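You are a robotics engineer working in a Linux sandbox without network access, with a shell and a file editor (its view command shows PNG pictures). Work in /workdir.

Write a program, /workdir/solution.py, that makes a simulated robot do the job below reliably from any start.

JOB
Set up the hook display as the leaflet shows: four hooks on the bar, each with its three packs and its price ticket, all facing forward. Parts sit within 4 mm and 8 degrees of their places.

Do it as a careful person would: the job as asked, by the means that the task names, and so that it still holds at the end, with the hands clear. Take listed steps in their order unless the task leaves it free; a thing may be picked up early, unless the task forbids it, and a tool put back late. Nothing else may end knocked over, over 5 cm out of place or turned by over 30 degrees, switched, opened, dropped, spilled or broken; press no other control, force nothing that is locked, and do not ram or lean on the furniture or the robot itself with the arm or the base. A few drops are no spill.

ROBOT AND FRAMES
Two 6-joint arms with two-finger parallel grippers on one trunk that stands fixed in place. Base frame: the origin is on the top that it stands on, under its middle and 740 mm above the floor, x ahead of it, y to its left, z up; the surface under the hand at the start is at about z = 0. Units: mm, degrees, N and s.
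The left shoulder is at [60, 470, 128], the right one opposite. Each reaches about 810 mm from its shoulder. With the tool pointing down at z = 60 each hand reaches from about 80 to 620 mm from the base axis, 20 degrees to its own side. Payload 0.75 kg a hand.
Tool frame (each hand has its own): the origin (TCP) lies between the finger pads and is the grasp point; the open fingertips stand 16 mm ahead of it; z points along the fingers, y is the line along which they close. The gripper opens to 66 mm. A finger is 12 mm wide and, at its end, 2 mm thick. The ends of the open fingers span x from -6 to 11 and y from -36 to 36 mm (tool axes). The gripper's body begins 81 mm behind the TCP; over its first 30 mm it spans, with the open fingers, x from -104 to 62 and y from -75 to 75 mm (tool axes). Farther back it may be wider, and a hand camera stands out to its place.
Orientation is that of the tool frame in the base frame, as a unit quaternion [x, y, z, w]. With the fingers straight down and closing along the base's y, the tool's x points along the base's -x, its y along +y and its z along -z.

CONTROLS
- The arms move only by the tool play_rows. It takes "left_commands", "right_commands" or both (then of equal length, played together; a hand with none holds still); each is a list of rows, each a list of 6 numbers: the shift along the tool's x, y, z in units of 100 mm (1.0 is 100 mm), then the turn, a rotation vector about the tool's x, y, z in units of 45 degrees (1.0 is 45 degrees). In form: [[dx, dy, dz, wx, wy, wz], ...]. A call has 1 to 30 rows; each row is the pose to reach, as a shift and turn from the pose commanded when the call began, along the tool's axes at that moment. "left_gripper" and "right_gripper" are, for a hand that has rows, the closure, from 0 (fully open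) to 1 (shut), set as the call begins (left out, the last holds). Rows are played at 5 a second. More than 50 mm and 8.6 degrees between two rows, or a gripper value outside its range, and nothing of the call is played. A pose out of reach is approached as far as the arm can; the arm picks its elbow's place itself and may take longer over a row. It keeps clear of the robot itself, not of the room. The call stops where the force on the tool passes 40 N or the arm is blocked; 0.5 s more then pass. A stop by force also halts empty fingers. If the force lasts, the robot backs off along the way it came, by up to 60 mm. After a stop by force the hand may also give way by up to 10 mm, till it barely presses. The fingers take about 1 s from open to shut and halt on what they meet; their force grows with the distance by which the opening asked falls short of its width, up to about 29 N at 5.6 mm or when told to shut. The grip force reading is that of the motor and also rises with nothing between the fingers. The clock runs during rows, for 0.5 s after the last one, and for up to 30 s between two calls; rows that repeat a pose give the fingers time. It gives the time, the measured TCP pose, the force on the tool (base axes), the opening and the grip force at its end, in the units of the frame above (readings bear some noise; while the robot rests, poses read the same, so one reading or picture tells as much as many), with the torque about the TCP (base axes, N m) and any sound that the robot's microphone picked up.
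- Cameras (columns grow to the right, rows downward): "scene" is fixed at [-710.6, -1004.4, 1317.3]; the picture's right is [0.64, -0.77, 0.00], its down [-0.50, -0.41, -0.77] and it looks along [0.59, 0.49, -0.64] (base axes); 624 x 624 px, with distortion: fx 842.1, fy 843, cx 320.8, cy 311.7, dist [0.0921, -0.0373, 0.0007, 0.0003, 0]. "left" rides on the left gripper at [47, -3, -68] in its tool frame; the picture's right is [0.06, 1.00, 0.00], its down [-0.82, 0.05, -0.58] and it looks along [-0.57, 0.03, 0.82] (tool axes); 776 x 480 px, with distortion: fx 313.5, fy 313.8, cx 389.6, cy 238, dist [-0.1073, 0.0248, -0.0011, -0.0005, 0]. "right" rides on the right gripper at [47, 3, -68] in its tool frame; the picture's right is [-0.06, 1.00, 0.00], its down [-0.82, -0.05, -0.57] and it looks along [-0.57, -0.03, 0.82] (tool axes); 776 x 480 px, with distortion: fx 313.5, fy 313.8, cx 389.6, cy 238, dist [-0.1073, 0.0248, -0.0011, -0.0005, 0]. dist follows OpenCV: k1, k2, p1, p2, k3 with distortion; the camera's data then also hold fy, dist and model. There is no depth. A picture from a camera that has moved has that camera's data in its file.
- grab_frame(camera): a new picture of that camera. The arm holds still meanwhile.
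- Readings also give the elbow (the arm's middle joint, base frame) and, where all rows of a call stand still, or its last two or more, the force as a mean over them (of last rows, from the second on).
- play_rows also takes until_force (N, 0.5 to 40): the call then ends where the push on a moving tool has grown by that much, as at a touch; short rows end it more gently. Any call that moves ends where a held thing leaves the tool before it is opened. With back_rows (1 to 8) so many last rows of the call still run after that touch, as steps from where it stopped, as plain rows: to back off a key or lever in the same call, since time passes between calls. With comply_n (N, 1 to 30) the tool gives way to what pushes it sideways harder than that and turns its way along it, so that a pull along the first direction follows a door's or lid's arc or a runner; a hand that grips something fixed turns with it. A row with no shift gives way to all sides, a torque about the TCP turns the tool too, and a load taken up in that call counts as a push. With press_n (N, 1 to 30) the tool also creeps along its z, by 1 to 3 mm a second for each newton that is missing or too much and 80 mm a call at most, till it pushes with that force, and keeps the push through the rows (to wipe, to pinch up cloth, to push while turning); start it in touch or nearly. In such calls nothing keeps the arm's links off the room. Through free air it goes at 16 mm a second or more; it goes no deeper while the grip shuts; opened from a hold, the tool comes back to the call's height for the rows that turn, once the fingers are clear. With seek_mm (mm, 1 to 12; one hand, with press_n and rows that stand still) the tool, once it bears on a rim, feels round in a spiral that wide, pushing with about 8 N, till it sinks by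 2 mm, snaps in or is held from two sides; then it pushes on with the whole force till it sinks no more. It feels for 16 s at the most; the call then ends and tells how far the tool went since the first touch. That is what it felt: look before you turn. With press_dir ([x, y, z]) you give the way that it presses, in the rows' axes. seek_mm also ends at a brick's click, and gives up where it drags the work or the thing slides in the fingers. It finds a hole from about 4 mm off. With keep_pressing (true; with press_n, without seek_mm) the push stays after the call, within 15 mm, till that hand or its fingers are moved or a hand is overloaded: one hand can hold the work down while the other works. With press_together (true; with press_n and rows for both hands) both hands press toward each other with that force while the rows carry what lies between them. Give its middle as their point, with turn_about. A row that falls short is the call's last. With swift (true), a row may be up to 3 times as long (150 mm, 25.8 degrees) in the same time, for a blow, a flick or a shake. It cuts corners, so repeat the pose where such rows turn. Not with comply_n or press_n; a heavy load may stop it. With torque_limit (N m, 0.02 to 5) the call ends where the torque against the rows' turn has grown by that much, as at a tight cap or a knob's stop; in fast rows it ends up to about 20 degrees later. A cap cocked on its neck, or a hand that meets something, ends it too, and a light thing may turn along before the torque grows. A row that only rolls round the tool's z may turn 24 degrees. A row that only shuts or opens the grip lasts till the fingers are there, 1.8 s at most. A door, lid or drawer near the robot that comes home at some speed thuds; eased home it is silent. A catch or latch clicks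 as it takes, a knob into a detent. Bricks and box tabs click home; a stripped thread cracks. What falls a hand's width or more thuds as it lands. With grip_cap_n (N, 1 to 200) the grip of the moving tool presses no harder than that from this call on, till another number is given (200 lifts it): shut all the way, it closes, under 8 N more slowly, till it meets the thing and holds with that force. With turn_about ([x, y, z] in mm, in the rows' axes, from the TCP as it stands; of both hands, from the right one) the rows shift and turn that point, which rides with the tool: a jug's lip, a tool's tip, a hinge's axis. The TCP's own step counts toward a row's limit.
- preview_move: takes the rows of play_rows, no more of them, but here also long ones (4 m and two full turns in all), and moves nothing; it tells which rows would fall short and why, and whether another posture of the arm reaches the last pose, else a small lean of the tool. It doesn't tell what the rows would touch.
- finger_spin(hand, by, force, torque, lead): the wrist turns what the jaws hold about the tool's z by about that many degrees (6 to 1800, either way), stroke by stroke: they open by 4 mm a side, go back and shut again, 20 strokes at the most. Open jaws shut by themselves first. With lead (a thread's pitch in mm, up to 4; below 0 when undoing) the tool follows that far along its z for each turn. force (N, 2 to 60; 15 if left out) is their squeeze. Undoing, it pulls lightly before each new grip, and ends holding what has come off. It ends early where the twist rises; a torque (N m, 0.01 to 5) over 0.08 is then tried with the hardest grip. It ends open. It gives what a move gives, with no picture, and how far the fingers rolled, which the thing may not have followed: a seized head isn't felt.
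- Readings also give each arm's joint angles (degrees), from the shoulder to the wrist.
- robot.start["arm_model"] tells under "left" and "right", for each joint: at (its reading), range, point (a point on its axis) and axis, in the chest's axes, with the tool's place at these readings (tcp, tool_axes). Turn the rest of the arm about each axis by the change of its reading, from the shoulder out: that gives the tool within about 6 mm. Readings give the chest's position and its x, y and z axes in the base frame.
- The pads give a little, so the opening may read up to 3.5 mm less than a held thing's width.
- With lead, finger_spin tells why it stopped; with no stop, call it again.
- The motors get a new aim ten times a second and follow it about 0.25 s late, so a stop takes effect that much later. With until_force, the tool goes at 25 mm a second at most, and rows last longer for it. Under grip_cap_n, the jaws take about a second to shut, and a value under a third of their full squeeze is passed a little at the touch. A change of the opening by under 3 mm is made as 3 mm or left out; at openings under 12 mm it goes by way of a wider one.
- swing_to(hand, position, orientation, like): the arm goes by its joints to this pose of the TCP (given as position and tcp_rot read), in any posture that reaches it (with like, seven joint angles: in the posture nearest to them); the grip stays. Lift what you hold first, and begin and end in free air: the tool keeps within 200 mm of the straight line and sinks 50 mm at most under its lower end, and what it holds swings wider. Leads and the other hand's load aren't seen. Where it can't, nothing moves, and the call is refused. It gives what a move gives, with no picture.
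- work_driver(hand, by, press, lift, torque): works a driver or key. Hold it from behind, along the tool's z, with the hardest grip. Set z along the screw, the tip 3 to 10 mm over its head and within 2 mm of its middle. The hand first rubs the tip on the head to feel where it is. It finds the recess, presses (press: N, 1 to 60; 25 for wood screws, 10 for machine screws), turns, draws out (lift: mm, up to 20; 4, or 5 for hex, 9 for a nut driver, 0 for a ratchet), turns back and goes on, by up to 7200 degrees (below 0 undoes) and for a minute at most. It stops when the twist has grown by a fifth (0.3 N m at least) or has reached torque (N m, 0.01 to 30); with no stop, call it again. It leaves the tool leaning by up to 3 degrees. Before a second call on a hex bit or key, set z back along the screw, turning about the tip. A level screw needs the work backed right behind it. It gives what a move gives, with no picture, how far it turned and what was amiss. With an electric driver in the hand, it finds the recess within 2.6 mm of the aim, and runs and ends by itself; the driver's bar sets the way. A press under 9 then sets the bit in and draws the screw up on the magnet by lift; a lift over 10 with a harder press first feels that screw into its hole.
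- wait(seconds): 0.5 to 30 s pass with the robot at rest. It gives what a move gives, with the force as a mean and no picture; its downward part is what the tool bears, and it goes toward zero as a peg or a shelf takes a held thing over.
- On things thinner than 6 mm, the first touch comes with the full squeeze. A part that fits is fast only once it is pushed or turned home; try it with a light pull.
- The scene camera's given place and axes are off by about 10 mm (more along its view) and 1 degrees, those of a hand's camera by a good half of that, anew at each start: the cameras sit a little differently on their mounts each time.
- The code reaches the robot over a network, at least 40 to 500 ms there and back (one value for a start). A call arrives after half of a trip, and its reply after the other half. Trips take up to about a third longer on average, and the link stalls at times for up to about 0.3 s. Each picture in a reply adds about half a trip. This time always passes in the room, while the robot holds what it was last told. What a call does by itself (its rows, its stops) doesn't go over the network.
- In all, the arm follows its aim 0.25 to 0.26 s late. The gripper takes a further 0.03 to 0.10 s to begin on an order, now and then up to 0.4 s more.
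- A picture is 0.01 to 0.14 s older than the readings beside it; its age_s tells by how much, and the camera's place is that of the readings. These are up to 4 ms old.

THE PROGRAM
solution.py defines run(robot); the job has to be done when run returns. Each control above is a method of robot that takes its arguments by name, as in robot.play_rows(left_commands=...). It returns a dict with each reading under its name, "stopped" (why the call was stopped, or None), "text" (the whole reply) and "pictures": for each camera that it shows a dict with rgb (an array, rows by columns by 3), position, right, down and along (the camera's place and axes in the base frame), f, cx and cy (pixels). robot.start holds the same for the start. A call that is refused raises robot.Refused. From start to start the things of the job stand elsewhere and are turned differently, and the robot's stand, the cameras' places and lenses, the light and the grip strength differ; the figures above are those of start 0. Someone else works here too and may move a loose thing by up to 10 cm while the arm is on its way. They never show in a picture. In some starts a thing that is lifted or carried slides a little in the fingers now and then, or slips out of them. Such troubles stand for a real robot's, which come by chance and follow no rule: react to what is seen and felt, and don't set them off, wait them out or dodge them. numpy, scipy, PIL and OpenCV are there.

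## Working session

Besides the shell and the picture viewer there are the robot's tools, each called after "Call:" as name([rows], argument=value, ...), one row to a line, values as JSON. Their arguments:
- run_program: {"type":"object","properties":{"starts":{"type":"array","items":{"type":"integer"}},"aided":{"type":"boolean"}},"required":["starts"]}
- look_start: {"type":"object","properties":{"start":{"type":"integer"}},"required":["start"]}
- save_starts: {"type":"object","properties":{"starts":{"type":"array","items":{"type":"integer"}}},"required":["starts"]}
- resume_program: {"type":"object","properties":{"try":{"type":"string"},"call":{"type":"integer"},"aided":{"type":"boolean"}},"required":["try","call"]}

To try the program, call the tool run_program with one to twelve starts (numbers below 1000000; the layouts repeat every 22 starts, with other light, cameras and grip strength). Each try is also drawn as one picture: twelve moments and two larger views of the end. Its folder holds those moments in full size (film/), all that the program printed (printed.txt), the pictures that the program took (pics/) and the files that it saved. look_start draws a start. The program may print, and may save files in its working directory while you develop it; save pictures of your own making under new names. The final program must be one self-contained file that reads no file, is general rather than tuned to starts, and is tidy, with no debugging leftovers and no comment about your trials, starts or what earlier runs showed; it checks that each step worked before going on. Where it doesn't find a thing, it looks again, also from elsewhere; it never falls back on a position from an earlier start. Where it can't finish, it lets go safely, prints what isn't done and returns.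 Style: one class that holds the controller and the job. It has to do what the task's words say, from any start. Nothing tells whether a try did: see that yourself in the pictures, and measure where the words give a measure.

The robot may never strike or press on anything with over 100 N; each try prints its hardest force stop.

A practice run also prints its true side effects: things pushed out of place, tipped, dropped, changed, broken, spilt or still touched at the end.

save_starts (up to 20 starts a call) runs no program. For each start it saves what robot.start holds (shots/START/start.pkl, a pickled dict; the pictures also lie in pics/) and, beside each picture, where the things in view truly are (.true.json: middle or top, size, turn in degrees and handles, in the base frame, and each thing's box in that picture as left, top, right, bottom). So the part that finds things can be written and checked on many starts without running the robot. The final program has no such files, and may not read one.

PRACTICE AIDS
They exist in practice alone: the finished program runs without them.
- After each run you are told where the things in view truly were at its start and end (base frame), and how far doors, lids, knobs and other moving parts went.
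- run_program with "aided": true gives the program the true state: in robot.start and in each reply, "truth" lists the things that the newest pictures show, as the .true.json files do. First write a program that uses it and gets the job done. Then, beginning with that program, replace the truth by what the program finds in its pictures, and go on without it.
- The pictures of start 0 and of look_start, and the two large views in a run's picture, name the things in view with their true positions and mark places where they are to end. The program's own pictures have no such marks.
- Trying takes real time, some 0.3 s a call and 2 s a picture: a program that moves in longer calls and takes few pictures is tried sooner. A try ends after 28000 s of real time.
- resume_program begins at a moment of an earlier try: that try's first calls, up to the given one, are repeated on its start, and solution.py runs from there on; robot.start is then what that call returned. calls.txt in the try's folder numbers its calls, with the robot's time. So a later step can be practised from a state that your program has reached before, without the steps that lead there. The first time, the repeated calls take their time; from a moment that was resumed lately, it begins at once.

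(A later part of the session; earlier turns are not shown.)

```bash
cd /workdir; cat src/d_bench.py
```

```text
# ---------------------------------------------------------------------------------------- bench

class Bench:
    """What the pictures have shown of the table and all that stands on it."""

    def __init__(self, origin, arms, dice):
        self.origin, self.arms, self.dice = origin, arms, dice
        self.stand = Body(STAND, pose(origin))
        self.fixtures, self.leeway = {}, {}
        for name, (shape, offset, leeway) in FIXTURES.items():
            self.fixtures[name] = Body(shape, pose(origin + offset))
            self.leeway[name] = np.array([leeway, leeway, 0.5, 0.1, 0.1, leeway / 5])
        self.fixed = [self.stand, *self.fixtures.values(), Body(WALL, pose(origin)), Body(MAST, np.eye(4))]
        self.fixed += [Body(SOCKET, pose(arm.shoulder * [1, 1, 0])) for arm in arms]
        self.bounds = [Body(NEIGHBOURS, pose(origin))] + [Body(SELF_GUARD, body.pose) for body in self.fixed[-2:]]
        self.display = Body(DISPLAY, pose(origin))
        self.middle = X * (origin[0] - 215)  # where both hands reach well
        self.steps = display_slots(origin)
        self.slots = [slot for step in self.steps for slot in step]
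        self.parts = []
        self.corners = TABLE + origin[:2]
        cells = np.mgrid[tuple(slice(low + 20, high, 25) for low, high in self.corners.T)].reshape(2, -1).T
        cells = np.c_[cells, np.full(len(cells), 20)]
        for body in self.fixed:
            cells = cells[body.shape.distance(apply(inverse(body.pose), cells)) > 3]
        self.cells, self.unseen = cells, np.ones(len(cells))

    @staticmethod
    def find_stand(view, wrist):
        """The stand's origin, or None. Its lean in the picture is put down to a turn of the wrist."""
        found = []
        for x, y in itertools.product(range(350, 501, 50), range(-160, 161, 40)):
            stand = Body(STAND, pose((x, y, 0))).loosen([18, 18, 14, 3, 3, 3])
            share = hunt(view, stand, [stand], tries=1)
            found.append((share * min(view.support(stand)[1] / 350, 1), stand.pose))
            if found[-1][0] > 0.8:
                break
        share, at = max(found, key=lambda entry: entry[0])
        return (wrist + (at[:3, 3] - wrist) @ at[:3, :3]) * [1, 1, 0] if share > 0.55 else None

    def missing(self):
        """The kinds of which too few parts are known for sure."""
        return [kind for kind, count in COUNTS.items() if sum(p.kind is kind and p.trusted for p in self.parts) < count]

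    def loose(self):
        return [part for part in self.parts if not part.placed]

    def covered(self, slot):
        """Whether a part hangs on a slot's hook, or a pack in front of its pack."""
        return any(other.filled and (other.hook is slot or other.hook and other.kind is slot.kind
                                     and other.place[0] < slot.place[0]) for other in self.slots)

    def is_open(self, slot):
        """Whether a slot is empty and can be filled."""
        return not slot.filled and (slot.hook is None or slot.hook.filled and not self.covered(slot))

    def astray(self):
        """The slots whose parts should be set right, first those that make room for the others."""
        slots = [slot for slot in self.slots
                 if slot.filled and slot.adjustments < 3 and slot.astray(self.covered(slot))]
        return sorted(slots, key=lambda slot: np.sign(slot.error()[0]) * slot.nominal[0, 3])

    def doubt_all(self):
        """Has every part looked at once more, and every slot that was given up tried once more."""
        for part in self.parts:
            part.doubt_left, part.looks = 0.26, 2
        for slot in self.slots:
            slot.failures = min(slot.failures, 4)

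    def start_over(self, slots):
        """Has the parts for some slots, which could not be filled, searched for anew all over the table."""
        for part in self.loose():
            if any(slot.kind is part.kind for slot in slots):
                self.forget(part)
        for slot in slots:
            slot.failures += 2
        self.unseen[:] = 1

    def things(self, *without):
        """All bodies but the arms, what they hold, and those named."""
        without += tuple(arm.load for arm in self.arms)
        return [body for body in self.fixed + self.parts if body not in without]

    def obstacles(self, *without):
        """The same, and the spaces that a hand has to stay out of."""
        return self.things(*without) + self.bounds

    def lasting(self, part):
        """The obstacles, other than a part, that cannot be cleared away."""
        return [body for body in self.obstacles(part)
                if body not in self.parts or body.slot or body.kind.name == 'ticket']

    def beyond(self, part):
        """The space on the other side of the panel, for a part that is close to it."""
        x, y, _ = part.middle - self.origin
        return [Body(SIDES[bool(x > 15)], self.stand.pose)] if abs(x) < 150 and abs(y) < 190 and not part.slot else []

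    def on_table(self, points):
        return ((points[..., :2] > self.corners[0] + 5) & (points[..., :2] < self.corners[1] - 5)).all(-1)

    def forget(self, part):
        self.parts.remove(part)
        if part.slot:
            part.slot.part = None
        distance = np.linalg.norm((self.cells - part.middle)[:, :2], axis=1)
        self.unseen = np.maximum(self.unseen, np.exp(-(distance / (150 if part.trusted else 50)) ** 2))

    def study(self, view, arm):
        """Learns from a picture where the camera and the things are."""
        bodies = self.things()
        for other in self.arms:
            bodies += other.bodies()[-2:] if other is arm else other.bodies()
        self.locate(view, arm, bodies)
        if view.located:
            self.locate_fixtures(view, bodies)
        for other in self.arms:
            if other is not arm and other.load:
                self.watch(view, other)
        for part in sorted(self.parts, key=lambda p: np.linalg.norm(p.middle - view.eye)):
            if part in bodies and not self.review(view, part, bodies):
                self.forget(part)
                bodies.remove(part)
        if self.missing():
            puzzling = self.discover(view, bodies)
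            self.unseen *= 1 - self.coverage(view, self.cells, bodies) * np.where(
                view.read(puzzling, view.project(self.cells)[0]), 0.5, 0.97)
        missing = self.missing()
        for part in [p for p in self.parts if p in bodies and not p.trusted and p.kind not in missing]:
            self.forget(part)
        if not missing:
            self.unseen[:] = 0.02

    def find_in_hand(self, view, arm):
        """Measures how the load sits between the fingers, where it may have turned or slid down.
        A ticket that is held by its faces shows only its edge, and so only how its plane lies."""
        own = copy.copy(view)
        own.pose = arm.mount
        bodies = [Body(body.shape, inverse(arm.tool) @ body.pose) for body in self.things()]
        part, grip, best, found = copy.copy(arm.load), arm.grip, 0.4, None
        part.pivot = apply(grip.tool, FINGERTIP - 6 * Z)
        searches = [(0, [2, 0.7, 2, 1.5, 3, 1.5]), (0, [4, 1, 6, 3, 10, 3]), (0, [7, 2, 10, 10, 25, 10])]
        searches += [(slide, [3, 1, 5, 2, 6, 2]) for slide in (12, 22, 32, 42)]
        if part.kind.name == 'ticket' and grip.width < 6:
            searches, grip.tool = [(0, [0.01, 0.5, 0.01, 1, 0.01, 1])], grip.squared()
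        for level, (slide, spread) in enumerate(searches):
            for share in (0, 1, 0.5) if grip.hold else (0,):
                if level < 2 or best < 0.75:
                    part.pose = shifted(inverse(between(grip.tool, grip.other, share)), arm.tool[2, :3] * -slide)
                    hunt(own, part.loosen(spread), [part], bodies)
                    share, match = self.judge(own, part, bodies)
                    if share > 0.1 and match - 0.04 * min(level, 2) > best:
                        best, found = match - 0.04 * min(level, 2), part.pose
        if found is not None:
            part.pose = found
            self.read_print(own, part, bodies)
            grip.tool, arm.load.front, arm.load.seen = inverse(part.pose), part.front, view.number

    def watch(self, view, arm):
        """Measures an arm's load, which may have swung round in the fingers, in a picture that the other
        hand took. The outline of a ticket's face fits in several ways, so its colour has to decide."""
        part, bodies, guess = arm.load, self.things() + arm.bodies()[1:], copy.copy(arm.load)
        before, across, best = part.pose, abs(arm.tool[:3, 1]), (0, 0)
        card = part.kind.name == 'ticket' and part.shows_face(view.pose)
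        slop = 0.2 if card else 0.5 if view.located and arm.view.located else 3
        if self.judge(view, part, bodies)[0] < 0.3:
            return
        for size, swing in [(1.5, 0)] + [(7, swing) for swing in (0, 25, -25, 50, -50, 75, -75, 100, -100)]:
            spread = np.r_[size * np.sqrt(1 - across ** 2) + slop, 1.5 * size * across + 0.7 + slop / 2]
            guess.pose = nudged(before, np.r_[0, 0, 0, arm.tool[:3, 1] * swing], apply(arm.tool, FINGERTIP))
            hunt(view, guess.loosen(spread), [guess], bodies)
            for at in (guess.pose, guess.pose @ HEADSTAND) if card else (guess.pose,):
                guess.pose = at
                share, match = self.judge(view, guess, bodies)
                match -= 0.05 * (np.linalg.norm(difference(at, before)[3:]) > 20)
                facing, seen, pixels = view.sees(guess, part.kind.skin, part.kind.normals, bodies)
                painted = (view.read(view.tint[part.kind.colour], pixels[seen]).sum() / max(facing.sum(), 1)
                           if card else 0)
                if share > 0.25 and match > 0.58 and match + painted > best[0]:
                    best, part.pose, part.seen = (match + painted, match), at, view.number
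                    arm.grip.tool = inverse(at) @ arm.tool
            if best[1] > 0.72 and not card:
                break

    def locate(self, view, arm, bodies):
        """Finds the camera's true pose from the stand, if enough of that is in sight."""
        marks = [self.stand] + [self.fixtures[name] for name in ('rail', 'rack') if self.leeway[name][:2].max() < 2]
        in_sight = sum(view.support(mark, bodies)[1] for mark in marks)
        if in_sight < 70:
            return
        slopes = arm.error_slopes(arm.read)
        spread = np.hypot(1.5 * np.sqrt(np.diag(slopes @ arm.errors.doubt @ slopes.T)), [1.5] * 3 + [0.3] * 3)
        view.pivot = inverse(arm.mount)[:3, 3]
        view.loosen(spread)
        support = hunt(view, view, marks, bodies, tries=2)
        stray = np.linalg.norm(difference(view.pose, view.anchor, view.pivot) / spread)
        view.located = support > 0.55 and stray < 5
        if view.located:
            arm.calibrate(view.pose @ inverse(arm.mount), view.doubt)
            arm.misses = 0
        else:
            view.pose = view.anchor
            arm.misses += in_sight > 230
        view.spread = None

    def locate_fixtures(self, view, bodies):
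        """Narrows down where the rail, the ticket rack and the leaflet stand."""
        for name, body in self.fixtures.items():
            leeway, before = self.leeway[name], body.pose
            if leeway[:2].max() > 1.5 and view.support(body, bodies)[1] > 90:
                if hunt(view, body.loosen(leeway), [body], bodies) > 0.7:
                    blur = np.sqrt(np.diag(view.doubt))[:3].max() * np.array([1, 1, 0, 0, 0, 0.2])
                    self.leeway[name] = np.minimum(leeway, 3 * np.sqrt(np.diag(body.doubt)) + blur + 0.3)
                else:
                    body.pose = before
                body.spread = None

    @staticmethod
    def coverage(view, points, bodies):
        """How well a view shows each point: 1 near and in plain sight, 0 hidden."""
        pixels, depth = view.project(points)
        seen = (depth > 40) & (abs(pixels - view.centre) < view.centre * [0.85, 0.88]).all(1)
        worth = np.clip((700 - np.linalg.norm(points - view.eye, axis=1)) / 250, 0, 1) * seen
        seen = worth > 0
        worth[seen] *= ~view.hidden(points[seen], bodies)
        return worth

    @staticmethod
    def judge(view, part, bodies):
        """The share of a part that is in sight, and how well (0 to 1) the picture bears it out.
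        One that is known to be there may have lost its colour in a sheen."""
        kind = part.kind
        facing, seen, pixels = view.sees(part, kind.skin, kind.normals, bodies)
        if seen.sum() < 8:
            return 0.0, 0.0
        points, found = view.agreement(part, bodies)
        support = found.sum() / max(len(found), 1)
        if kind.colour:
            paint = view.read((view.tint if kind.name == 'pack' else view.paint)[kind.colour], pixels)
            expected = np.where(kind.printed & (kind.name == 'pack'), 0.7, 1)
            painted = max(paint[which].sum() / (expected[which].sum() + 0.5) for which in (seen, seen & ~kind.printed))
            strictly = min(support + 0.1, painted + (0.05 if kind.name == 'pack' else 0.45),
                           (support + min(painted, 1)) / 2 + 0.05)
            support = max(strictly, support - 0.2) if part.trusted else strictly
        else:
            head = found[apply(inverse(part.pose), points)[:, 0] > -PLATE - 1]
            support = min(support, (head.sum() + 3) / (len(head) + 3) + 0.15)
        return seen.sum() / facing.sum() * min(len(found) / 25, 1), support

    def review(self, view, part, bodies):
        """Follows a known part in a new picture. False if it is not there any more."""
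        distance = np.linalg.norm(part.middle - view.eye)
        if distance > 650 or view.project(part.middle)[1] < 0:
            return True
        share, _ = self.judge(view, part, bodies)
        if share < (0.08 if distance < 220 and part.nearest == np.inf else 0.3):
            return True
        before, results = part.pose, []
        laden = part.kind is HOOKS and part.placed and self.covered(part.slot)  # so it can only be on the bar
        if part.slot:
            rest = part.slot.rest() @ (HALF_TURN if before[0, 0] < 0 else np.eye(4))
            anchors = [(shifted(rest, (before - rest)[:3, 3] * (part.kind.play[:3] > 1.5)), part.kind.play)]
        else:
            anchors = [(rest, np.array([4, 4, 1.2, 1, 1, 3.5])) for rest in self.rests_near(part)]
        if not anchors or part.slot and not laden:
            anchors.append((before, np.array([3, 3, 3, 4, 4, 4])))
        for widely, (anchor, spread) in itertools.product((False, True), anchors):
            if results and max(results)[0] > (0.6 if part.slot else 0.7 if widely else 1):
                break
            part.pose = anchor
            if not widely:
                fit([view], [part.loosen(spread)], bodies, (min(3 + 900 / distance, 9), 4, 2, 2))
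            elif share > 0.45 and distance < 500:
                hunt(view, part.loosen(1.7 * spread), [part], bodies)
            else:
                break
            share, match = self.judge(view, part, bodies)
            results.append((match - 0.05 * widely - 0.06 * (anchor is before), len(results), share, match, part.pose))
        share, match, found = max(results)[2:]
        part.pose, part.spread = before, None
        range_ = distance / max(share, 0.1)
        if match > 0.55:
            if range_ < 1.3 * part.nearest + 60:
                part.pose, part.nearest = found, range_
                part.pose = view.surfaced(part) if part.kind.name == 'ticket' else found
            if part.front < 1 or not part.placed:
                self.read_print(view, part, bodies)
            part.seen = view.number
            part.doubt_left *= 1 - 0.85 * np.clip((match - 0.5) * 4, 0, 1) * np.clip((750 - range_) / 350, 0, 1)
            if part.placed and view.located and range_ < 550:
                part.slot.record(found)
                part.pose = part.slot.consensus() if laden else part.pose
        if laden:
            return True
        if not part.trusted and part.slot is None:
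            toppled = part.kind.name == 'pack' and part.pose[2, 2] < 0.9  # it fits into a standing one's outline
            return match > (0.72 if toppled else 0.6) or share < 0.6 or range_ > 1.2 * part.nearest
        if match > 0.4 or share < 0.75 or distance > 450:
            return True
        if part.slot and part.trusted:
            part.question()
            return True
        return False

    def floor(self, point):
        """The shift from the table up to what lies under a point."""
        rack = self.fixtures['rack']
        return pose(RACK.high * Z * (abs(apply(inverse(rack.pose), point)) < RACK.high)[:2].all())

    def sockets(self):
        return [self.fixtures['rack'].pose @ pose(place) for place in RACK_SOCKETS]

    def rests_near(self, part):
        """The poses that look much like that of a part and in which it would rest on the table or in the rack."""
        ticket = part.kind.name == 'ticket'
        likenesses = [part.pose] + [part.pose @ HEADSTAND] * ticket
        found = [at for socket in self.sockets() for at in (socket, socket @ HALF_TURN)
                 if ticket and any(np.linalg.norm(difference(at, like)) < 14 for like in likenesses)]
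        if found:
            return found
        twins = (np.eye(4), HALF_TURN)[:2 if part.kind.colour else 1]
        for like, rest, twin in itertools.product(likenesses, part.kind.rests, twins):
            rest = self.floor(part.middle) @ rest @ twin
            if angle(rest[2, :3], like[2, :3]) < 13 and abs(rest[2, 3] - like[2, 3]) < 10:
                spin = like[:3, :3] @ rest[:3, :3].T
                at = pose(rotation=turn(Z * bearing(spin[:2, 0] + spin[1::-1, 1] * [1, -1]))) @ rest
                at = shifted(at, difference(like, at, part.shape.middle)[:3] * [1, 1, 0])
                if not any(np.allclose(at, other) for other in found):
                    found.append(at)
        return found

    @staticmethod
    def read_print(view, part, bodies):
        """Tells a part's coloured front from its pale back, and turns its pose round if need be.
        A sheen can make the front pale, and a like part close by can colour the back."""
        kind = part.kind
        if kind.colour is None or any(gap(part.shape, part.pose, body.shape, body.pose, 6) < 6
                                      for body in bodies if body.shape is part.shape and body is not part):
            return
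        face = kind.skin[kind.printed]
        inner = kind.printed & ((kind.skin > face.min(0) + 5) & (kind.skin < face.max(0) - 5))[:, 1:].all(1)
        _, seen, pixels = view.sees(part, kind.skin[inner], kind.normals[inner], bodies, 0.05)
        if seen.sum() > 15:
            paint, even = (view.tint, 0.25) if kind.name == 'pack' else (view.paint, 0.12)
            painted = np.clip(view.read(paint[kind.colour], pixels[seen]).mean() / even - 1, -0.5, 1)
            narrow, wide = sorted(cv2.minAreaRect(pixels[seen].astype(np.float32))[1])
            part.front -= kind.normals[inner][seen][0, 0] * painted * np.clip((narrow - 3) * wide / 600, 0, 2)
        if part.front < 0:
            part.pose, part.front = part.pose @ HALF_TURN, -part.front

    def discover(self, view, bodies):
        """Looks for the missing parts. Returns a mask of what stays unexplained."""
        grid = np.stack(np.meshgrid(*map(np.arange, view.size)), -1)[::4, ::4]
        riders = view.silhouette([(shape, view.pose @ at) for shape, at in view.riders], 5)
        puzzling = np.zeros(view.valid.shape, bool)

        def over_table(level):
            points = view.on_level(grid, level)
            near = self.on_table(points) & (np.linalg.norm(points - view.eye, axis=-1) < 680)
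            return cv2.resize(near.astype(np.uint8), tuple(view.size)) > 0

        def covered(which, grow):
            return view.silhouette([(b.shape, b.pose) for b in which], grow)

        self.try_seats(view, bodies)
        for colour in COLOURS:
            kinds = [kind for kind in self.missing() if kind.colour == colour]
            if kinds:
                twins = [b for b in bodies if isinstance(b, Part) and b.kind.colour == colour]
                mask = (view.paint[colour] & over_table(40) & ~riders & ~covered(twins, 5)
                        & ~covered([self.fixtures['leaflet']], 3))
                puzzling |= self.explain(view, mask, kinds, bodies)
        if HOOKS in self.missing():
            paint = cv2.dilate(np.any(list(view.paint.values()), 0).astype(np.uint8), np.ones((9, 9))) > 0
            mask = ((view.gradients(view.smooth)[2] > 0.45) & view.valid & over_table(0) & ~riders & ~paint
                    & ~covered(bodies, 6))
            puzzling |= self.explain(view, mask, [HOOKS], bodies)
        return cv2.dilate(puzzling.astype(np.uint8), np.ones((15, 15))) > 0

    def admit(self, view, part, bodies):
        share, _ = self.judge(view, part, bodies)
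        part.nearest, part.seen = np.linalg.norm(part.middle - view.eye) / share, view.number
        self.read_print(view, part, bodies)
        part.pose = view.surfaced(part)
        self.parts.append(part)
        bodies.append(part)

    def try_seats(self, view, bodies):
        """Looks for missing parts in the sockets of the rack, and in the slots that one was brought to."""
        tickets = list(TICKETS.values())
        seats = [(at, tickets, None) for at in self.sockets()]
        for slot in self.slots:
            if slot.visited and slot.part is None and (slot.hook is None or slot.hook.filled):
                seats += [(shifted(slot.rest(), X * by), tickets if slot.kind in tickets else [slot.kind], slot)
                          for by in ((0, -7, 7, -14) if slot.kind.name == 'pack' else (0,))]
        for at, kinds, slot in seats:
            for kind in (kind for kind in kinds if kind in self.missing()):
                part = Part(kind, at)
                if np.linalg.norm(part.middle - view.eye) > 520 or self.judge(view, part, bodies)[0] < 0.6 or \
                        any(np.linalg.norm(part.middle - other.middle) < 15 for other in self.parts):
                    break
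                fit([view], [part.loosen([2.5, 2.5, 1, 1, 2, 1.5])], bodies, (6, 4, 2, 2))
                part.spread = None
                if self.judge(view, part, bodies)[1] > 0.68:
                    part.front = 0.5 if slot else 3
                    if slot:
                        part.leave(slot)
                    self.admit(view, part, bodies)

    def explain(self, view, mask, kinds, bodies):
        """Adds the parts that account for the blobs of a mask. Returns the blobs that are left."""
        count, labels = cv2.connectedComponents(cv2.dilate(mask.astype(np.uint8), np.ones((7, 7))))
        sizes = np.bincount(labels[mask], minlength=count)
        left = np.zeros_like(mask)
        for label in np.argsort(-sizes)[:6]:
            for _ in range(3):
                blob = mask & (labels == label)
                pixels = np.argwhere(blob)[:, ::-1]
                if len(pixels) < 50:
                    break
                scale = (view.on_level(pixels.mean(0), 30) - view.eye) @ view.pose[:3, 2] / view.f
                if len(pixels) * scale ** 2 < 170 if kinds[0].colour else np.ptp(pixels, axis=0).max() * scale < 25:
                    break
                part = self.identify(view, mask, pixels, kinds, bodies)
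                if part is None:
                    left |= blob
                    break
                self.admit(view, part, bodies)
                mask = mask & ~view.silhouette([(part.shape, part.pose)], 5)
        return left

    def identify(self, view, mask, pixels, kinds, bodies):
        """The part that best accounts for some pixels of a mask, or None. It is first taken to rest
        in its usual way, then in another, and at last to lean on something."""
        paint = cv2.GaussianBlur(mask.astype(np.float32), (0, 0), 2)
        near = np.linalg.norm(view.on_level(pixels.mean(0), 30) - view.eye) < 430
        tumbled = Rotation.random(400, rng=self.dice).as_matrix()
        room, floor, found = Room(self.things()), self.floor(view.on_level(pixels.mean(0), RACK.high[2])), []
        for stage, count in enumerate((3000, 6000, 12000)[:2 + near]):
            for kind in kinds:
                rests = kind.rests[(kind.rests[:, 2, :3] @ kind.rests[0, 2, :3] > 0.9) == (stage == 0)]
                if stage == 2:
                    rests = np.array([grounded(kind.shape, rotation) for rotation in tumbled])
                if not len(rests):
                    continue
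                guesses = view.guesses(kind, pixels, floor @ rests, paint if kind.colour else None, self.dice, count)
                for at in guesses[:3 + stage]:
                    part = Part(kind, at).loosen([6, 6, 2, 2, 3, 10] if stage < 2 else [10] * 6)
                    fit([view], [part], bodies, (5, 3, 2, 2))
                    part.spread = None
                    share, match = self.judge(view, part, bodies)
                    outline = view.silhouette([(part.shape, part.pose)], 3)
                    at_most = min(len(pixels), outline.sum() * (0.4 if kind.colour else 0.3) + 1)
                    accounted = (mask & outline).sum() / at_most
                    gaps = [distance for distance, body in room.gaps([(part.shape, part.pose)], 6) if body]
                    if (share > (0.55, 0.75, 0.8)[stage] and match > (0.64, 0.68, 0.72)[stage] and accounted > 0.5
                            and self.on_table(part.middle) and min(gaps, default=0) > -7 and (gaps or stage < 2)
                            and all(np.linalg.norm(part.pose[:3, 3] - other.pose[:3, 3]) > 20 for other in self.parts)):
                        found.append((match + 0.3 * (mask & outline).sum() / len(pixels) - 0.04 * stage, match, part))
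            if found and max(match for _, match, _ in found) > 0.8:
                break
        return max(found, key=lambda entry: entry[0])[2] if found else None
```

```bash
cd /workdir; sed -n 1,480p src/f_job.py
```

```text
# ------------------------------------------------------------------------------------------ job

class Setback(Exception):
    """A step did not work out; the job goes on from what is seen then."""


class Job:
    """The controller of both arms, and the job that it does with them."""

    def __init__(self, robot):
        self.robot = robot
        self.dice = np.random.default_rng(0)
        self.arms = [Arm(name, robot.start) for name in ('left', 'right')]
        self.bench = None
        self.knocks = 0  # moves that were stopped by force
        self.drags = 0  # tries to drag a ticket along the table

    def other(self, arm):
        return self.arms[arm is self.arms[0]]

    # ---------------------------------------------------------------------------------- motion

    def play(self, arm, poses, **options):
        """Commands some poses, one a row."""
        for k in range(0, len(poses), 20):
            batch = poses[k:k + 20]
            rows = [[*p[:3, 3] / 100, *turn_of(p) / 45] for p in inverse(arm.aim) @ batch]
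            try:
                reply = self.robot.play_rows(**{arm.name + '_commands': rows}, **options)
            except self.robot.Refused as refusal:
                raise Setback(f'a move of the {arm.name} arm was refused') from refusal
            arm.aim, stop = batch[-1], reply['stopped']
            self.note(reply)
            if stop or 'out of reach' in reply['text']:
                for each in self.arms if stop else [arm]:
                    each.lose_aim()
                self.knocks += bool(stop) and 'left the tool' not in stop
                self.check_load(arm)
                raise Setback(f'the {arm.name} arm {"was stopped" if stop else "fell short"}')
        self.check_load(arm)

    def note(self, reply):
        for arm in self.arms:
            arm.note(reply)
            if arm.load:
                arm.load.pose = arm.tool @ inverse(arm.grip.tool)

    def check_load(self, arm):
        """Notices when the load has slipped out of the fingers, or nearly so."""
        part = arm.load
        if part and arm.width < arm.grip.least:
            self.note(self.robot.wait(seconds=1.5))
            if arm.width > 0.6:
                arm.grip = arm.grip.slid(arm.width)
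                self.look(arm)
                raise Setback(f'a {part.kind} slid in the {arm.name} hand')
            arm.load = None
            self.bench.forget(part)
            self.set_fingers(arm, arm.grip.opening)
            raise Setback(f'a {part.kind} slipped out of the {arm.name} hand')

    def follow(self, arm, path, touching=False):
        """Leads the joints through some angles, making up for their sag and friction."""
        ways, turned, poses = np.zeros(6), arm.angles, [arm.aim]
        for joints in path:
            ways = np.where(abs(joints - turned) > 0.08, np.sign(joints - turned), ways)
            turned = np.where((joints - turned) * ways > 0, joints, turned)
            last, goal = poses[-1], arm.command(joints, ways)
            step = difference(goal, last)
            count = int(max(np.linalg.norm(step[:3]) / 48, np.linalg.norm(step[3:]) / 8.4)) + 1
            poses += [between(last, goal, (k + 1) / count) for k in range(count)]
        self.play(arm, poses[1:])
        if np.linalg.norm(difference(arm.frames(path[-1])[5], arm.read)) > 25:
            arm.lose_aim()
            raise Setback(f'the {arm.name} arm is not where it was sent')
        if not touching:
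            arm.learn_lag(ways)

    @staticmethod
    def eased(rows):
        """Shares of a move that takes so many rows at full speed, begun and ended gently."""
        steps = np.r_[0.4, np.ones(int(rows)), 0.4]
        return np.cumsum(steps) / steps.sum()

    def swing(self, arm, waypoints):
        """Goes from one set of joint angles to the next; at half the pace once it has knocked into something."""
        path, a, pace = [], arm.angles, np.array([42, 7.8]) / (2 if self.knocks else 1)
        for b in waypoints:
            tools = [arm.frames(a + (b - a) * share)[5] for share in np.linspace(0, 1, 6)]
            steps = np.array([difference(p, q) for p, q in zip(tools, tools[1:])]).reshape(-1, 2, 3)
            path += [a + (b - a) * share for share in self.eased(5 * (np.linalg.norm(steps, axis=2) / pace).max())]
            a = b
        self.follow(arm, path)

    def go(self, arm, goal):
        """Goes to some joint angles by a clear route."""
        room = Room(self.bench.obstacles() + self.other(arm).bodies())
        waypoints = None if goal is None else route(arm, arm.angles, goal, room, self.dice)
        if waypoints is None:
            raise Setback(f'the {arm.name} arm finds no clear route')
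        arm.away = True
        self.swing(arm, waypoints)
        arm.away = goal is not arm.parked

    def travel(self, arm, goal):
        """The same, with the other arm out of the way unless that holds something."""
        other = self.other(arm)
        if other.away and not other.load:
            self.go(other, other.parked)
        self.go(arm, goal)

    def glide(self, arm, tools, pace=14, touching=False):
        """Moves the tool along straight lines, by so many mm a row."""
        path, a = [], arm.read
        for b in map(arm.reading_for, tools):
            rows = np.linalg.norm(difference(b, a) * [1, 1, 1, 3, 3, 3]) / pace
            path += [arm.joints(between(a, b, share)) for share in self.eased(rows)]
            a = b
        self.follow(arm, path, touching)

    def settle(self, arm, tool, within, point=(0, 0, 0)):
        """Brings a point of the tool to within some mm of its place, along each base axis. Every joint
        that is moved stops a little off its aim, so only those that matter are. Returns the miss."""
        weights = np.r_[np.ones(3) / within, np.ones(3) * 0.5]
        for attempt in range(12):
            miss = difference(tool, arm.tool, point)
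            last = 11 if np.linalg.norm(miss) < 5 else 3
            if np.linalg.norm(miss * weights) < 0.9 + attempt / 10 or attempt == last:
                break
            levers = leverage(arm.read[:3, :3] @ point) @ arm.levers(arm.angles)[0] * weights[:, None]
            choices = []
            for used in list(itertools.product((0, 1), repeat=6))[1:]:
                step = np.linalg.solve((levers * used).T @ (levers * used) + np.eye(6) * 0.02,
                                       (levers * used).T @ (miss * weights))
                choices.append((np.sum((levers @ step - miss * weights) ** 2) + np.sum((0.12 * levers * used) ** 2)
                                + 9 * np.sum((abs(step) < 0.09) * used), step))
            self.follow(arm, [arm.angles + min(choices, key=lambda choice: choice[0])[1]])
        return difference(tool, arm.tool, point)[:3]

    def set_fingers(self, arm, width, squeeze=200):
        self.play(arm, [arm.aim], grip_cap_n=squeeze, **{arm.name + '_gripper': 1 - width / 66})

    def shut_fingers(self, arm, squeeze):
        """Closes the fingers on a part. One that turns square between them may cut the call short."""
        knocks = self.knocks
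        try:
            self.set_fingers(arm, 0, squeeze)
        except Setback:
            if self.knocks == knocks:
                self.set_fingers(arm, 0, squeeze)

    # --------------------------------------------------------------------------------- looking

    def photograph(self, arm):
        view = View(self.robot.grab_frame(camera=arm.name)['pictures'][arm.name], arm.gains)
        arm.read, arm.view = view.pose @ inverse(arm.stated_mount), view
        view.riders = arm.riders()
        return view

    def look(self, arm):
        """Takes a picture and learns what it can from it."""
        view = self.photograph(arm)
        if arm.load:
            self.bench.find_in_hand(view, arm)
            view.riders.append((arm.load.shape, inverse(arm.grip.tool @ arm.mount)))
        view.pose = arm.tool @ arm.mount
        self.bench.study(view, arm)
        if arm.load:
            arm.load.pose = arm.tool @ inverse(arm.grip.tool)
        return view

    def find_camera(self, arm):
        """Measures the camera's place on the hand from how it sees the fingers. Returns whether that worked."""
        view, tips = self.photograph(arm), [Body(*finger) for finger in fingers(arm.width)]
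        view.riders = []
        for attempt in range(30):
            view.pose = shifted(arm.stated_mount, self.dice.normal(size=3) * min(3 * attempt, 9))
            view.loosen([8, 8, 8, 0.4, 0.4, 0.4], arm.stated_mount)
            if [hunt(view, view, tips) for _ in range(2)][-1] > 0.95:
                arm.mount = view.pose
                return True
        return False

    def get_ready(self):
        """Measures each camera's place with the fingers held before the wall, then finds the stand."""
        for arm in self.arms:
            self.swing(arm, [arm.parked])
            for tilt in (65, 75, 55):
                self.swing(arm, [arm.joints(pose((390, arm.side * 330, 340), pointing(0, tilt)))])
                if self.find_camera(arm):
                    break
            self.swing(arm, [arm.parked])
        for k, arm in itertools.product(range(3), self.arms):
            self.swing(arm, [arm.joints(arm.overviews[k])])
            view = self.photograph(arm)
            view.pose = arm.tool @ arm.mount
            origin = Bench.find_stand(view, arm.tool[:3, 3])
            if origin is not None:
                self.bench, arm.away = Bench(origin, self.arms, self.dice), True
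                self.bench.study(view, arm)
                return True
            self.swing(arm, [arm.parked])
        return False

    def take_bearings(self, arm):
        """Learns afresh how an arm's readings err, from a picture of the whole stand."""
        arm.forget_errors()
        for tool in arm.overviews:
            joints = arm.reach(shifted(tool, self.bench.origin * Y))
            if joints is not None:
                self.travel(arm, joints)
                if self.look(arm).located:
                    break
        arm.misses = 0

    def outlooks(self, arm, points, heading=180, tilts=(-25, 30), ranges=(230, 420)):
        """Some poses of the tool, within reach, in which its camera is aimed at these points."""
        tools = []
        for target in self.dice.choice(points, 600):
            axes = pointing(self.dice.uniform(-heading, heading), self.dice.uniform(*tilts))
            ray = axes @ unit(np.array([self.dice.uniform(-0.7, -0.1), self.dice.uniform(-0.3, 0.3), 1]))
            tool = pose(target - ray * self.dice.uniform(*ranges) - axes @ arm.mount[:3, 3], axes)
            if HEADROOM + 25 < tool[2, 3] < 400 and len(tools) < 50 and arm.slack(arm.joints(tool)) > 4:
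                tools.append(tool)
        return tools

    def vantage(self, choices, points, then=None):
        """Of some tool poses for each arm, the arm and the joint angles that give the best view of
        some points, for the least travel to there and on to where the arm is to go then."""
        holders = [body for arm in self.arms if arm.load for body in arm.bodies()]
        bodies, options = self.bench.things() + holders, []
        for arm, tools in choices.items():
            view = copy.copy(arm.view)
            view.riders = arm.riders()
            for tool in tools:
                view.pose, joints = tool @ arm.mount, arm.joints(tool)
                effort = travel_length(arm.angles, joints) + 700 * self.other(arm).away
                if then is not None:
                    effort += 3 * travel_length(joints, then)
                options.append((self.bench.coverage(view, points, bodies).mean() / (1500 + effort), arm, tool))
        room, holder = Room(self.bench.obstacles()), Room(holders)
        for gain, arm, tool in sorted(options, key=lambda option: -option[0]):
            joints = arm.reach(tool)
            if gain > 0 and joints is not None:
                placed = arm.laden(joints)
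                if height(placed) == HEADROOM and room.clear(placed, 18) and holder.clear(placed, 60):
                    return arm, joints
        return None, None

    def survey(self):
        """Looks about till every part is found and has been seen well, or looking brings no more."""
        bench = self.bench
        for count in range(36):
            for arm in self.arms:
                if arm.misses > 1:
                    self.take_bearings(arm)
            unsure, missing = [part for part in bench.parts if part.unsure], bench.missing()
            points = [bench.cells] + [part.surroundings() for part in unsure]
            if count % 3 == 2 and any(kind.name == 'ticket' for kind in missing):
                points += [apply(at, Z * 35) for at in bench.sockets()] * 6
            weights, points = bench.unseen * bool(missing), np.vstack(points)
            if not unsure and weights.sum() < 2:
                break
            weights = np.r_[weights, [4] * (len(points) - len(weights))]
            points = self.dice.choice(points, 300, p=weights / weights.sum())
            unread = next((part for part in unsure if part.trusted), None)
            choices = {arm: [tool for tool in self.outlooks(arm, points)
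                             if not unread or unread.shows_face(tool @ arm.mount)] for arm in self.arms}
            arm, joints = self.vantage(choices, points)
            if arm is None:
                break
            self.travel(arm, joints)
            view = self.look(arm)
            for part in unsure:
                telling = not part.trusted or part.shows_face(view.pose)
                part.looks += bench.coverage(view, part.middle[None], [])[0] * telling + 0.15
            bench.unseen *= 0.95

    # -------------------------------------------------------------------------------- planning

    def source(self, part, bodies=None):
        bodies = self.bench.obstacles(part) if bodies is None else bodies
        for arm in self.arms:
            if arm.load is part:
                return Station(part.shape, [part.pose], bodies + arm.bodies()[1:])
        return Station(part.shape, way_up(part, bodies), bodies + self.bench.beyond(part), allowance=part.allowance)

    def target(self, slot, part):
        return Station(part.shape, slot.way(), self.bench.obstacles(part), slot, slot.failures)

    def pickups(self, part, bodies=None):
        """The ways to get hold of a part, as the beginnings of moves."""
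        for arm in self.arms:
            if arm.load is part:
                return [Move(0, arm, part, arm.grip, ())]
        source = self.source(part, bodies)
        return [Move(grip.cost + 0.6 * self.other(arm).away + part.failures + part.misgiving(grip), arm, part, grip,
                     (source,)) for arm in self.arms for grip in part.kind.grips + part.grips if source.way]

    def awkwardness(self, part, bodies):
        """What it costs to get hold of a part among some bodies."""
        move = cheapest(self.pickups(part, bodies), 5)
        return move.cost - part.failures if move else np.inf

    def examine(self, part):
        """Searches for further grips if the usual ones leave little room at a part. If none leaves
        enough, less has to do."""
        lasting = self.bench.lasting(part)
        for bodies, bearable in ((lasting, 3.5), (self.bench.obstacles(part), 9)):
            source = self.source(part, bodies)
            if source.way and part.searches < 6 and self.awkwardness(part, bodies) > bearable + 3 * bool(part.grips):
                part.searches += 1
                for arm in self.arms:
                    part.grips += source.improvise(arm, part.kind.holds, self.dice)
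                if self.awkwardness(part, lasting) == np.inf:
                    part.allowance = min(1.5 * part.searches, 6)
                    self.examine(part)
                return

    def delivery(self, parts, slots, bearable=np.inf):
        """The best move that takes one of the parts straight to one of the slots, unless it is too awkward."""
        moves = []
        for part in parts:
            pickups = [move for move in self.pickups(part) if move.grip.cost < FIRM]
            for target in (self.target(slot, part) for slot in slots if slot.kind is part.kind):
                moves += [move._replace(cost=move.cost + target.cost, stations=(target,) + move.stations)
                          for move in pickups]
        move = cheapest(moves)
        return move if move and move.cost < bearable + 2 * move.part.moves else None

    def spots(self, part, rest, avoid):
        """Free places on the table where a part could rest in a given way. They are clear of the
        display, unless the part is due and so will not stay."""
        bench = self.bench
        passing = avoid is None and any(slot.kind is part.kind for slot in self.due())
        bodies = bench.obstacles(part) + [bench.display] * (not passing)
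        room, spots = Room(bodies), []
        cells = bench.cells[(bench.cells[:, 0] > 70) & (bench.cells[:, 0] < bench.origin[0] - 60)
                            & (abs(bench.cells[:, 1]) < 600)]
        if avoid is not None:
            cells = cells[np.linalg.norm((cells - avoid)[:, :2], axis=1) > 190]
        odds = 1 + 4 * (abs(cells[:, 1]) < 150)
        for space in (48, 32, 20):
            for cell in self.dice.choice(cells, 900, p=odds / odds.sum()):
                at = pose(rotation=turn(Z * self.dice.uniform(-180, 180) * self.dice.choice([0.2, 1]))) @ rest
                at = shifted(at, (cell - apply(at, part.shape.middle)) * [1, 1, 0])
                if len(spots) < 120 and room.clear([(part.shape, shifted(at, Z * 50))], space) and \
                        all(body is None for _, body in room.gaps([(part.shape, at)], 0.65 * space)):
                    hindering = gap(part.shape, at, DISPLAY, bench.display.pose, 48) < 48
                    if passing or not hindering:
                        spots.append(Station(part.shape, [shifted(at, Z * 40), at], bodies, None,
                                             (48 - space) / 14 + hindering))
            if len(spots) > 80:
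                break
        return spots

    def goals(self, part, most):
        """Some arms and grips, as moves, with which a part could be fitted once its turn has come."""
        bench, goals = self.bench, []
        slots = [slot for slot in bench.slots if slot.kind is part.kind and not slot.filled]
        for slot, arm in itertools.product(slots if part.kind is HOOKS else slots[:1], self.arms):
            target = Station(part.shape, slot.way(), bench.lasting(part))
            moves = [Move(grip.cost, arm, part, grip, (target,)) for grip in part.kind.firm]
            goals += itertools.islice(feasible(moves), most)
        return goals

    def relays(self, part, avoid=None):
        """Yields moves that put a part down elsewhere, the best first, each with whether the part
        could be taken to a slot from there."""
        goals, pickups = self.goals(part, 6), self.pickups(part)
        for rest in (*part.kind.rests[:4], grounded(part.shape, part.pose[:3, :3])):
            suited = [move for move in pickups if lowest([(HAND, rest @ move.grip.tool)]) > 8]
            by_arm = [feasible([move for move in suited if move.arm is arm]) for arm in self.arms]
            spots, tried = None, set()
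            while len(tried) < 16 and (firsts := [move for moves in by_arm for move in itertools.islice(moves, 10)]):
                spots, moves = self.spots(part, rest, avoid) if spots is None else spots, []
                for spot in spots:
                    onward = min((goal.cost + spot.strain(goal.arm, goal.grip) for goal in goals), default=np.inf)
                    far = np.linalg.norm((spot.way[-1] - part.pose)[:2, 3]) / 700
                    aside = np.linalg.norm((spot.way[-1][:3, 3] - self.bench.middle)[:2]) / 150
                    moves += [move._replace(cost=move.cost + spot.cost + far + min(onward, 8 + aside), stations=(spot,))
                              for move in firsts if spot not in tried]
                for move in feasible(moves, 400, tried):
                    tried.add(move.stations[0])
                    yield move, any(feasible([goal._replace(stations=move.stations) for goal in goals]))
            if tried:
                return

    def relay(self, part, avoid=None, makeshift=True):
        """The best of those moves from which the part can go on; else, as a makeshift, the best."""
        first = None
        for move, leads_on in self.relays(part, avoid):
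            if leads_on:
                return move
            first = first or move
        return first if makeshift else None

    def clear_away(self, part):
        """A move that takes a part on toward its slot, or else just away from the display."""
        return self.relay(part, makeshift=False) or self.relay(part, self.bench.origin)

    def meeting(self, giving, taking):
        """A move that begins as one does and leads to a place in the air where another can take over."""
        def rate(at):
            place = Station(shape, [at], [])
            return sum(place.strain(move.arm, move.grip) + (at[2] @ move.grip.tool[:, 2] + 1) ** 2
                       for move in (giving, taking))

        shape, bodies = giving.part.shape, self.bench.obstacles(giving.part)
        poses = [pose(self.bench.middle + self.dice.uniform((-50, -60, 190), (20, 60, 280)), axes)
                 for axes in Rotation.random(1500, rng=self.dice).as_matrix()]
        for at in sorted(poses, key=rate)[:12]:
            cost = rate(at)
            for one, other in itertools.permutations((giving, taking)):
                links = [Body(*link) for link in other.arm.links(at @ other.grip.tool, other.grip.width)]
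                cost += Station(shape, [at], bodies + links).access(one.arm, one.grip)[0]
            if cost < 2.5:
                return giving._replace(cost=giving.cost + cost, stations=(Station(shape, [at], bodies, taking=taking),))
        return None

    def handover(self, part):
        """A move that passes a part to the other hand, which can then fit it, or else pass it back."""
        def returns():
            for arm, grip in itertools.product(self.arms, part.kind.firm):
                goal = next((goal for goal in goals if goal.arm is not arm and grip.suits(goal.grip)), None)
                if goal:
                    yield Move(grip.cost + goal.cost, arm, part, grip, ())

        pickups, goals = self.pickups(part), sorted(self.goals(part, 60), key=lambda move: move.cost)
        givings = [move for arm in self.arms
                   for move in itertools.islice(feasible([move for move in pickups if move.arm is arm]), 60)]
        for takings in (goals, returns()) if givings else ():
            pairs = [(giving, taking) for taking in takings for giving in givings if giving.arm is not taking.arm]
            pairs.sort(key=lambda pair: pair[0].cost + 1.5 * pair[1].cost)
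            for pair in itertools.islice((pair for pair in pairs[:6000] if pair[0].grip.suits(pair[1].grip)), 20):
                if move := self.meeting(*pair):
                    return move
        return None

    def clear_middle(self, part):
        """A move that makes room for a part where both hands can reach it."""
        def distance(other):
            return np.linalg.norm((other.middle - self.bench.middle)[:2])

        others = [p for p in self.bench.loose()
                  if p is not part and p.slot is None and p.moves < 4 and distance(p) < 150]
        if any(feasible(self.pickups(part))):
            return next(filter(None, (self.relay(p, self.bench.middle) for p in sorted(others, key=distance))), None)
        return None

    def unblock(self, part, margin=np.inf):
        """A move that clears away a neighbour which keeps the hand from a part, or from those grips on it
        that come within a margin of the best."""
        def choices(*gone):
            moves = feasible(self.pickups(part, self.bench.obstacles(part, *gone)))
            return sum(move.cost < best + margin for move in itertools.islice(moves, 6))

        best = self.awkwardness(part, self.bench.lasting(part)) + part.failures
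        others = [p for p in self.bench.loose() if p is not part and p.kind.name != 'ticket' and p.moves < 4]
        neighbours = sorted(others, key=lambda p: np.linalg.norm(p.middle - part.middle))[:4]
        now = choices()
        if choices(*neighbours) > now:
            for count in (1, 2, 3, 4):
                for gone in itertools.combinations(neighbours, count):
                    if choices(*gone) > now:
                        move = next(filter(None, (self.relay(p, part.middle) for p in gone)), None)
                        if move:
                            return move
        return None

    def ways_out(self, part):
        """The best ways, with their costs, along which a flat ticket could be dragged to where a hand has more room."""
        def freedom(at):
            tools = [pose(at[:3, 3] + Z * 18, pointing(*lean))
                     for lean in itertools.product(range(0, 360, 30), (0, 25))]
            return np.mean([any(arm.slack(arm.joints(tool)) > 4 and room.clear(arm.links(tool, 46), 4)
                                for arm in self.arms) for tool in tools])
```

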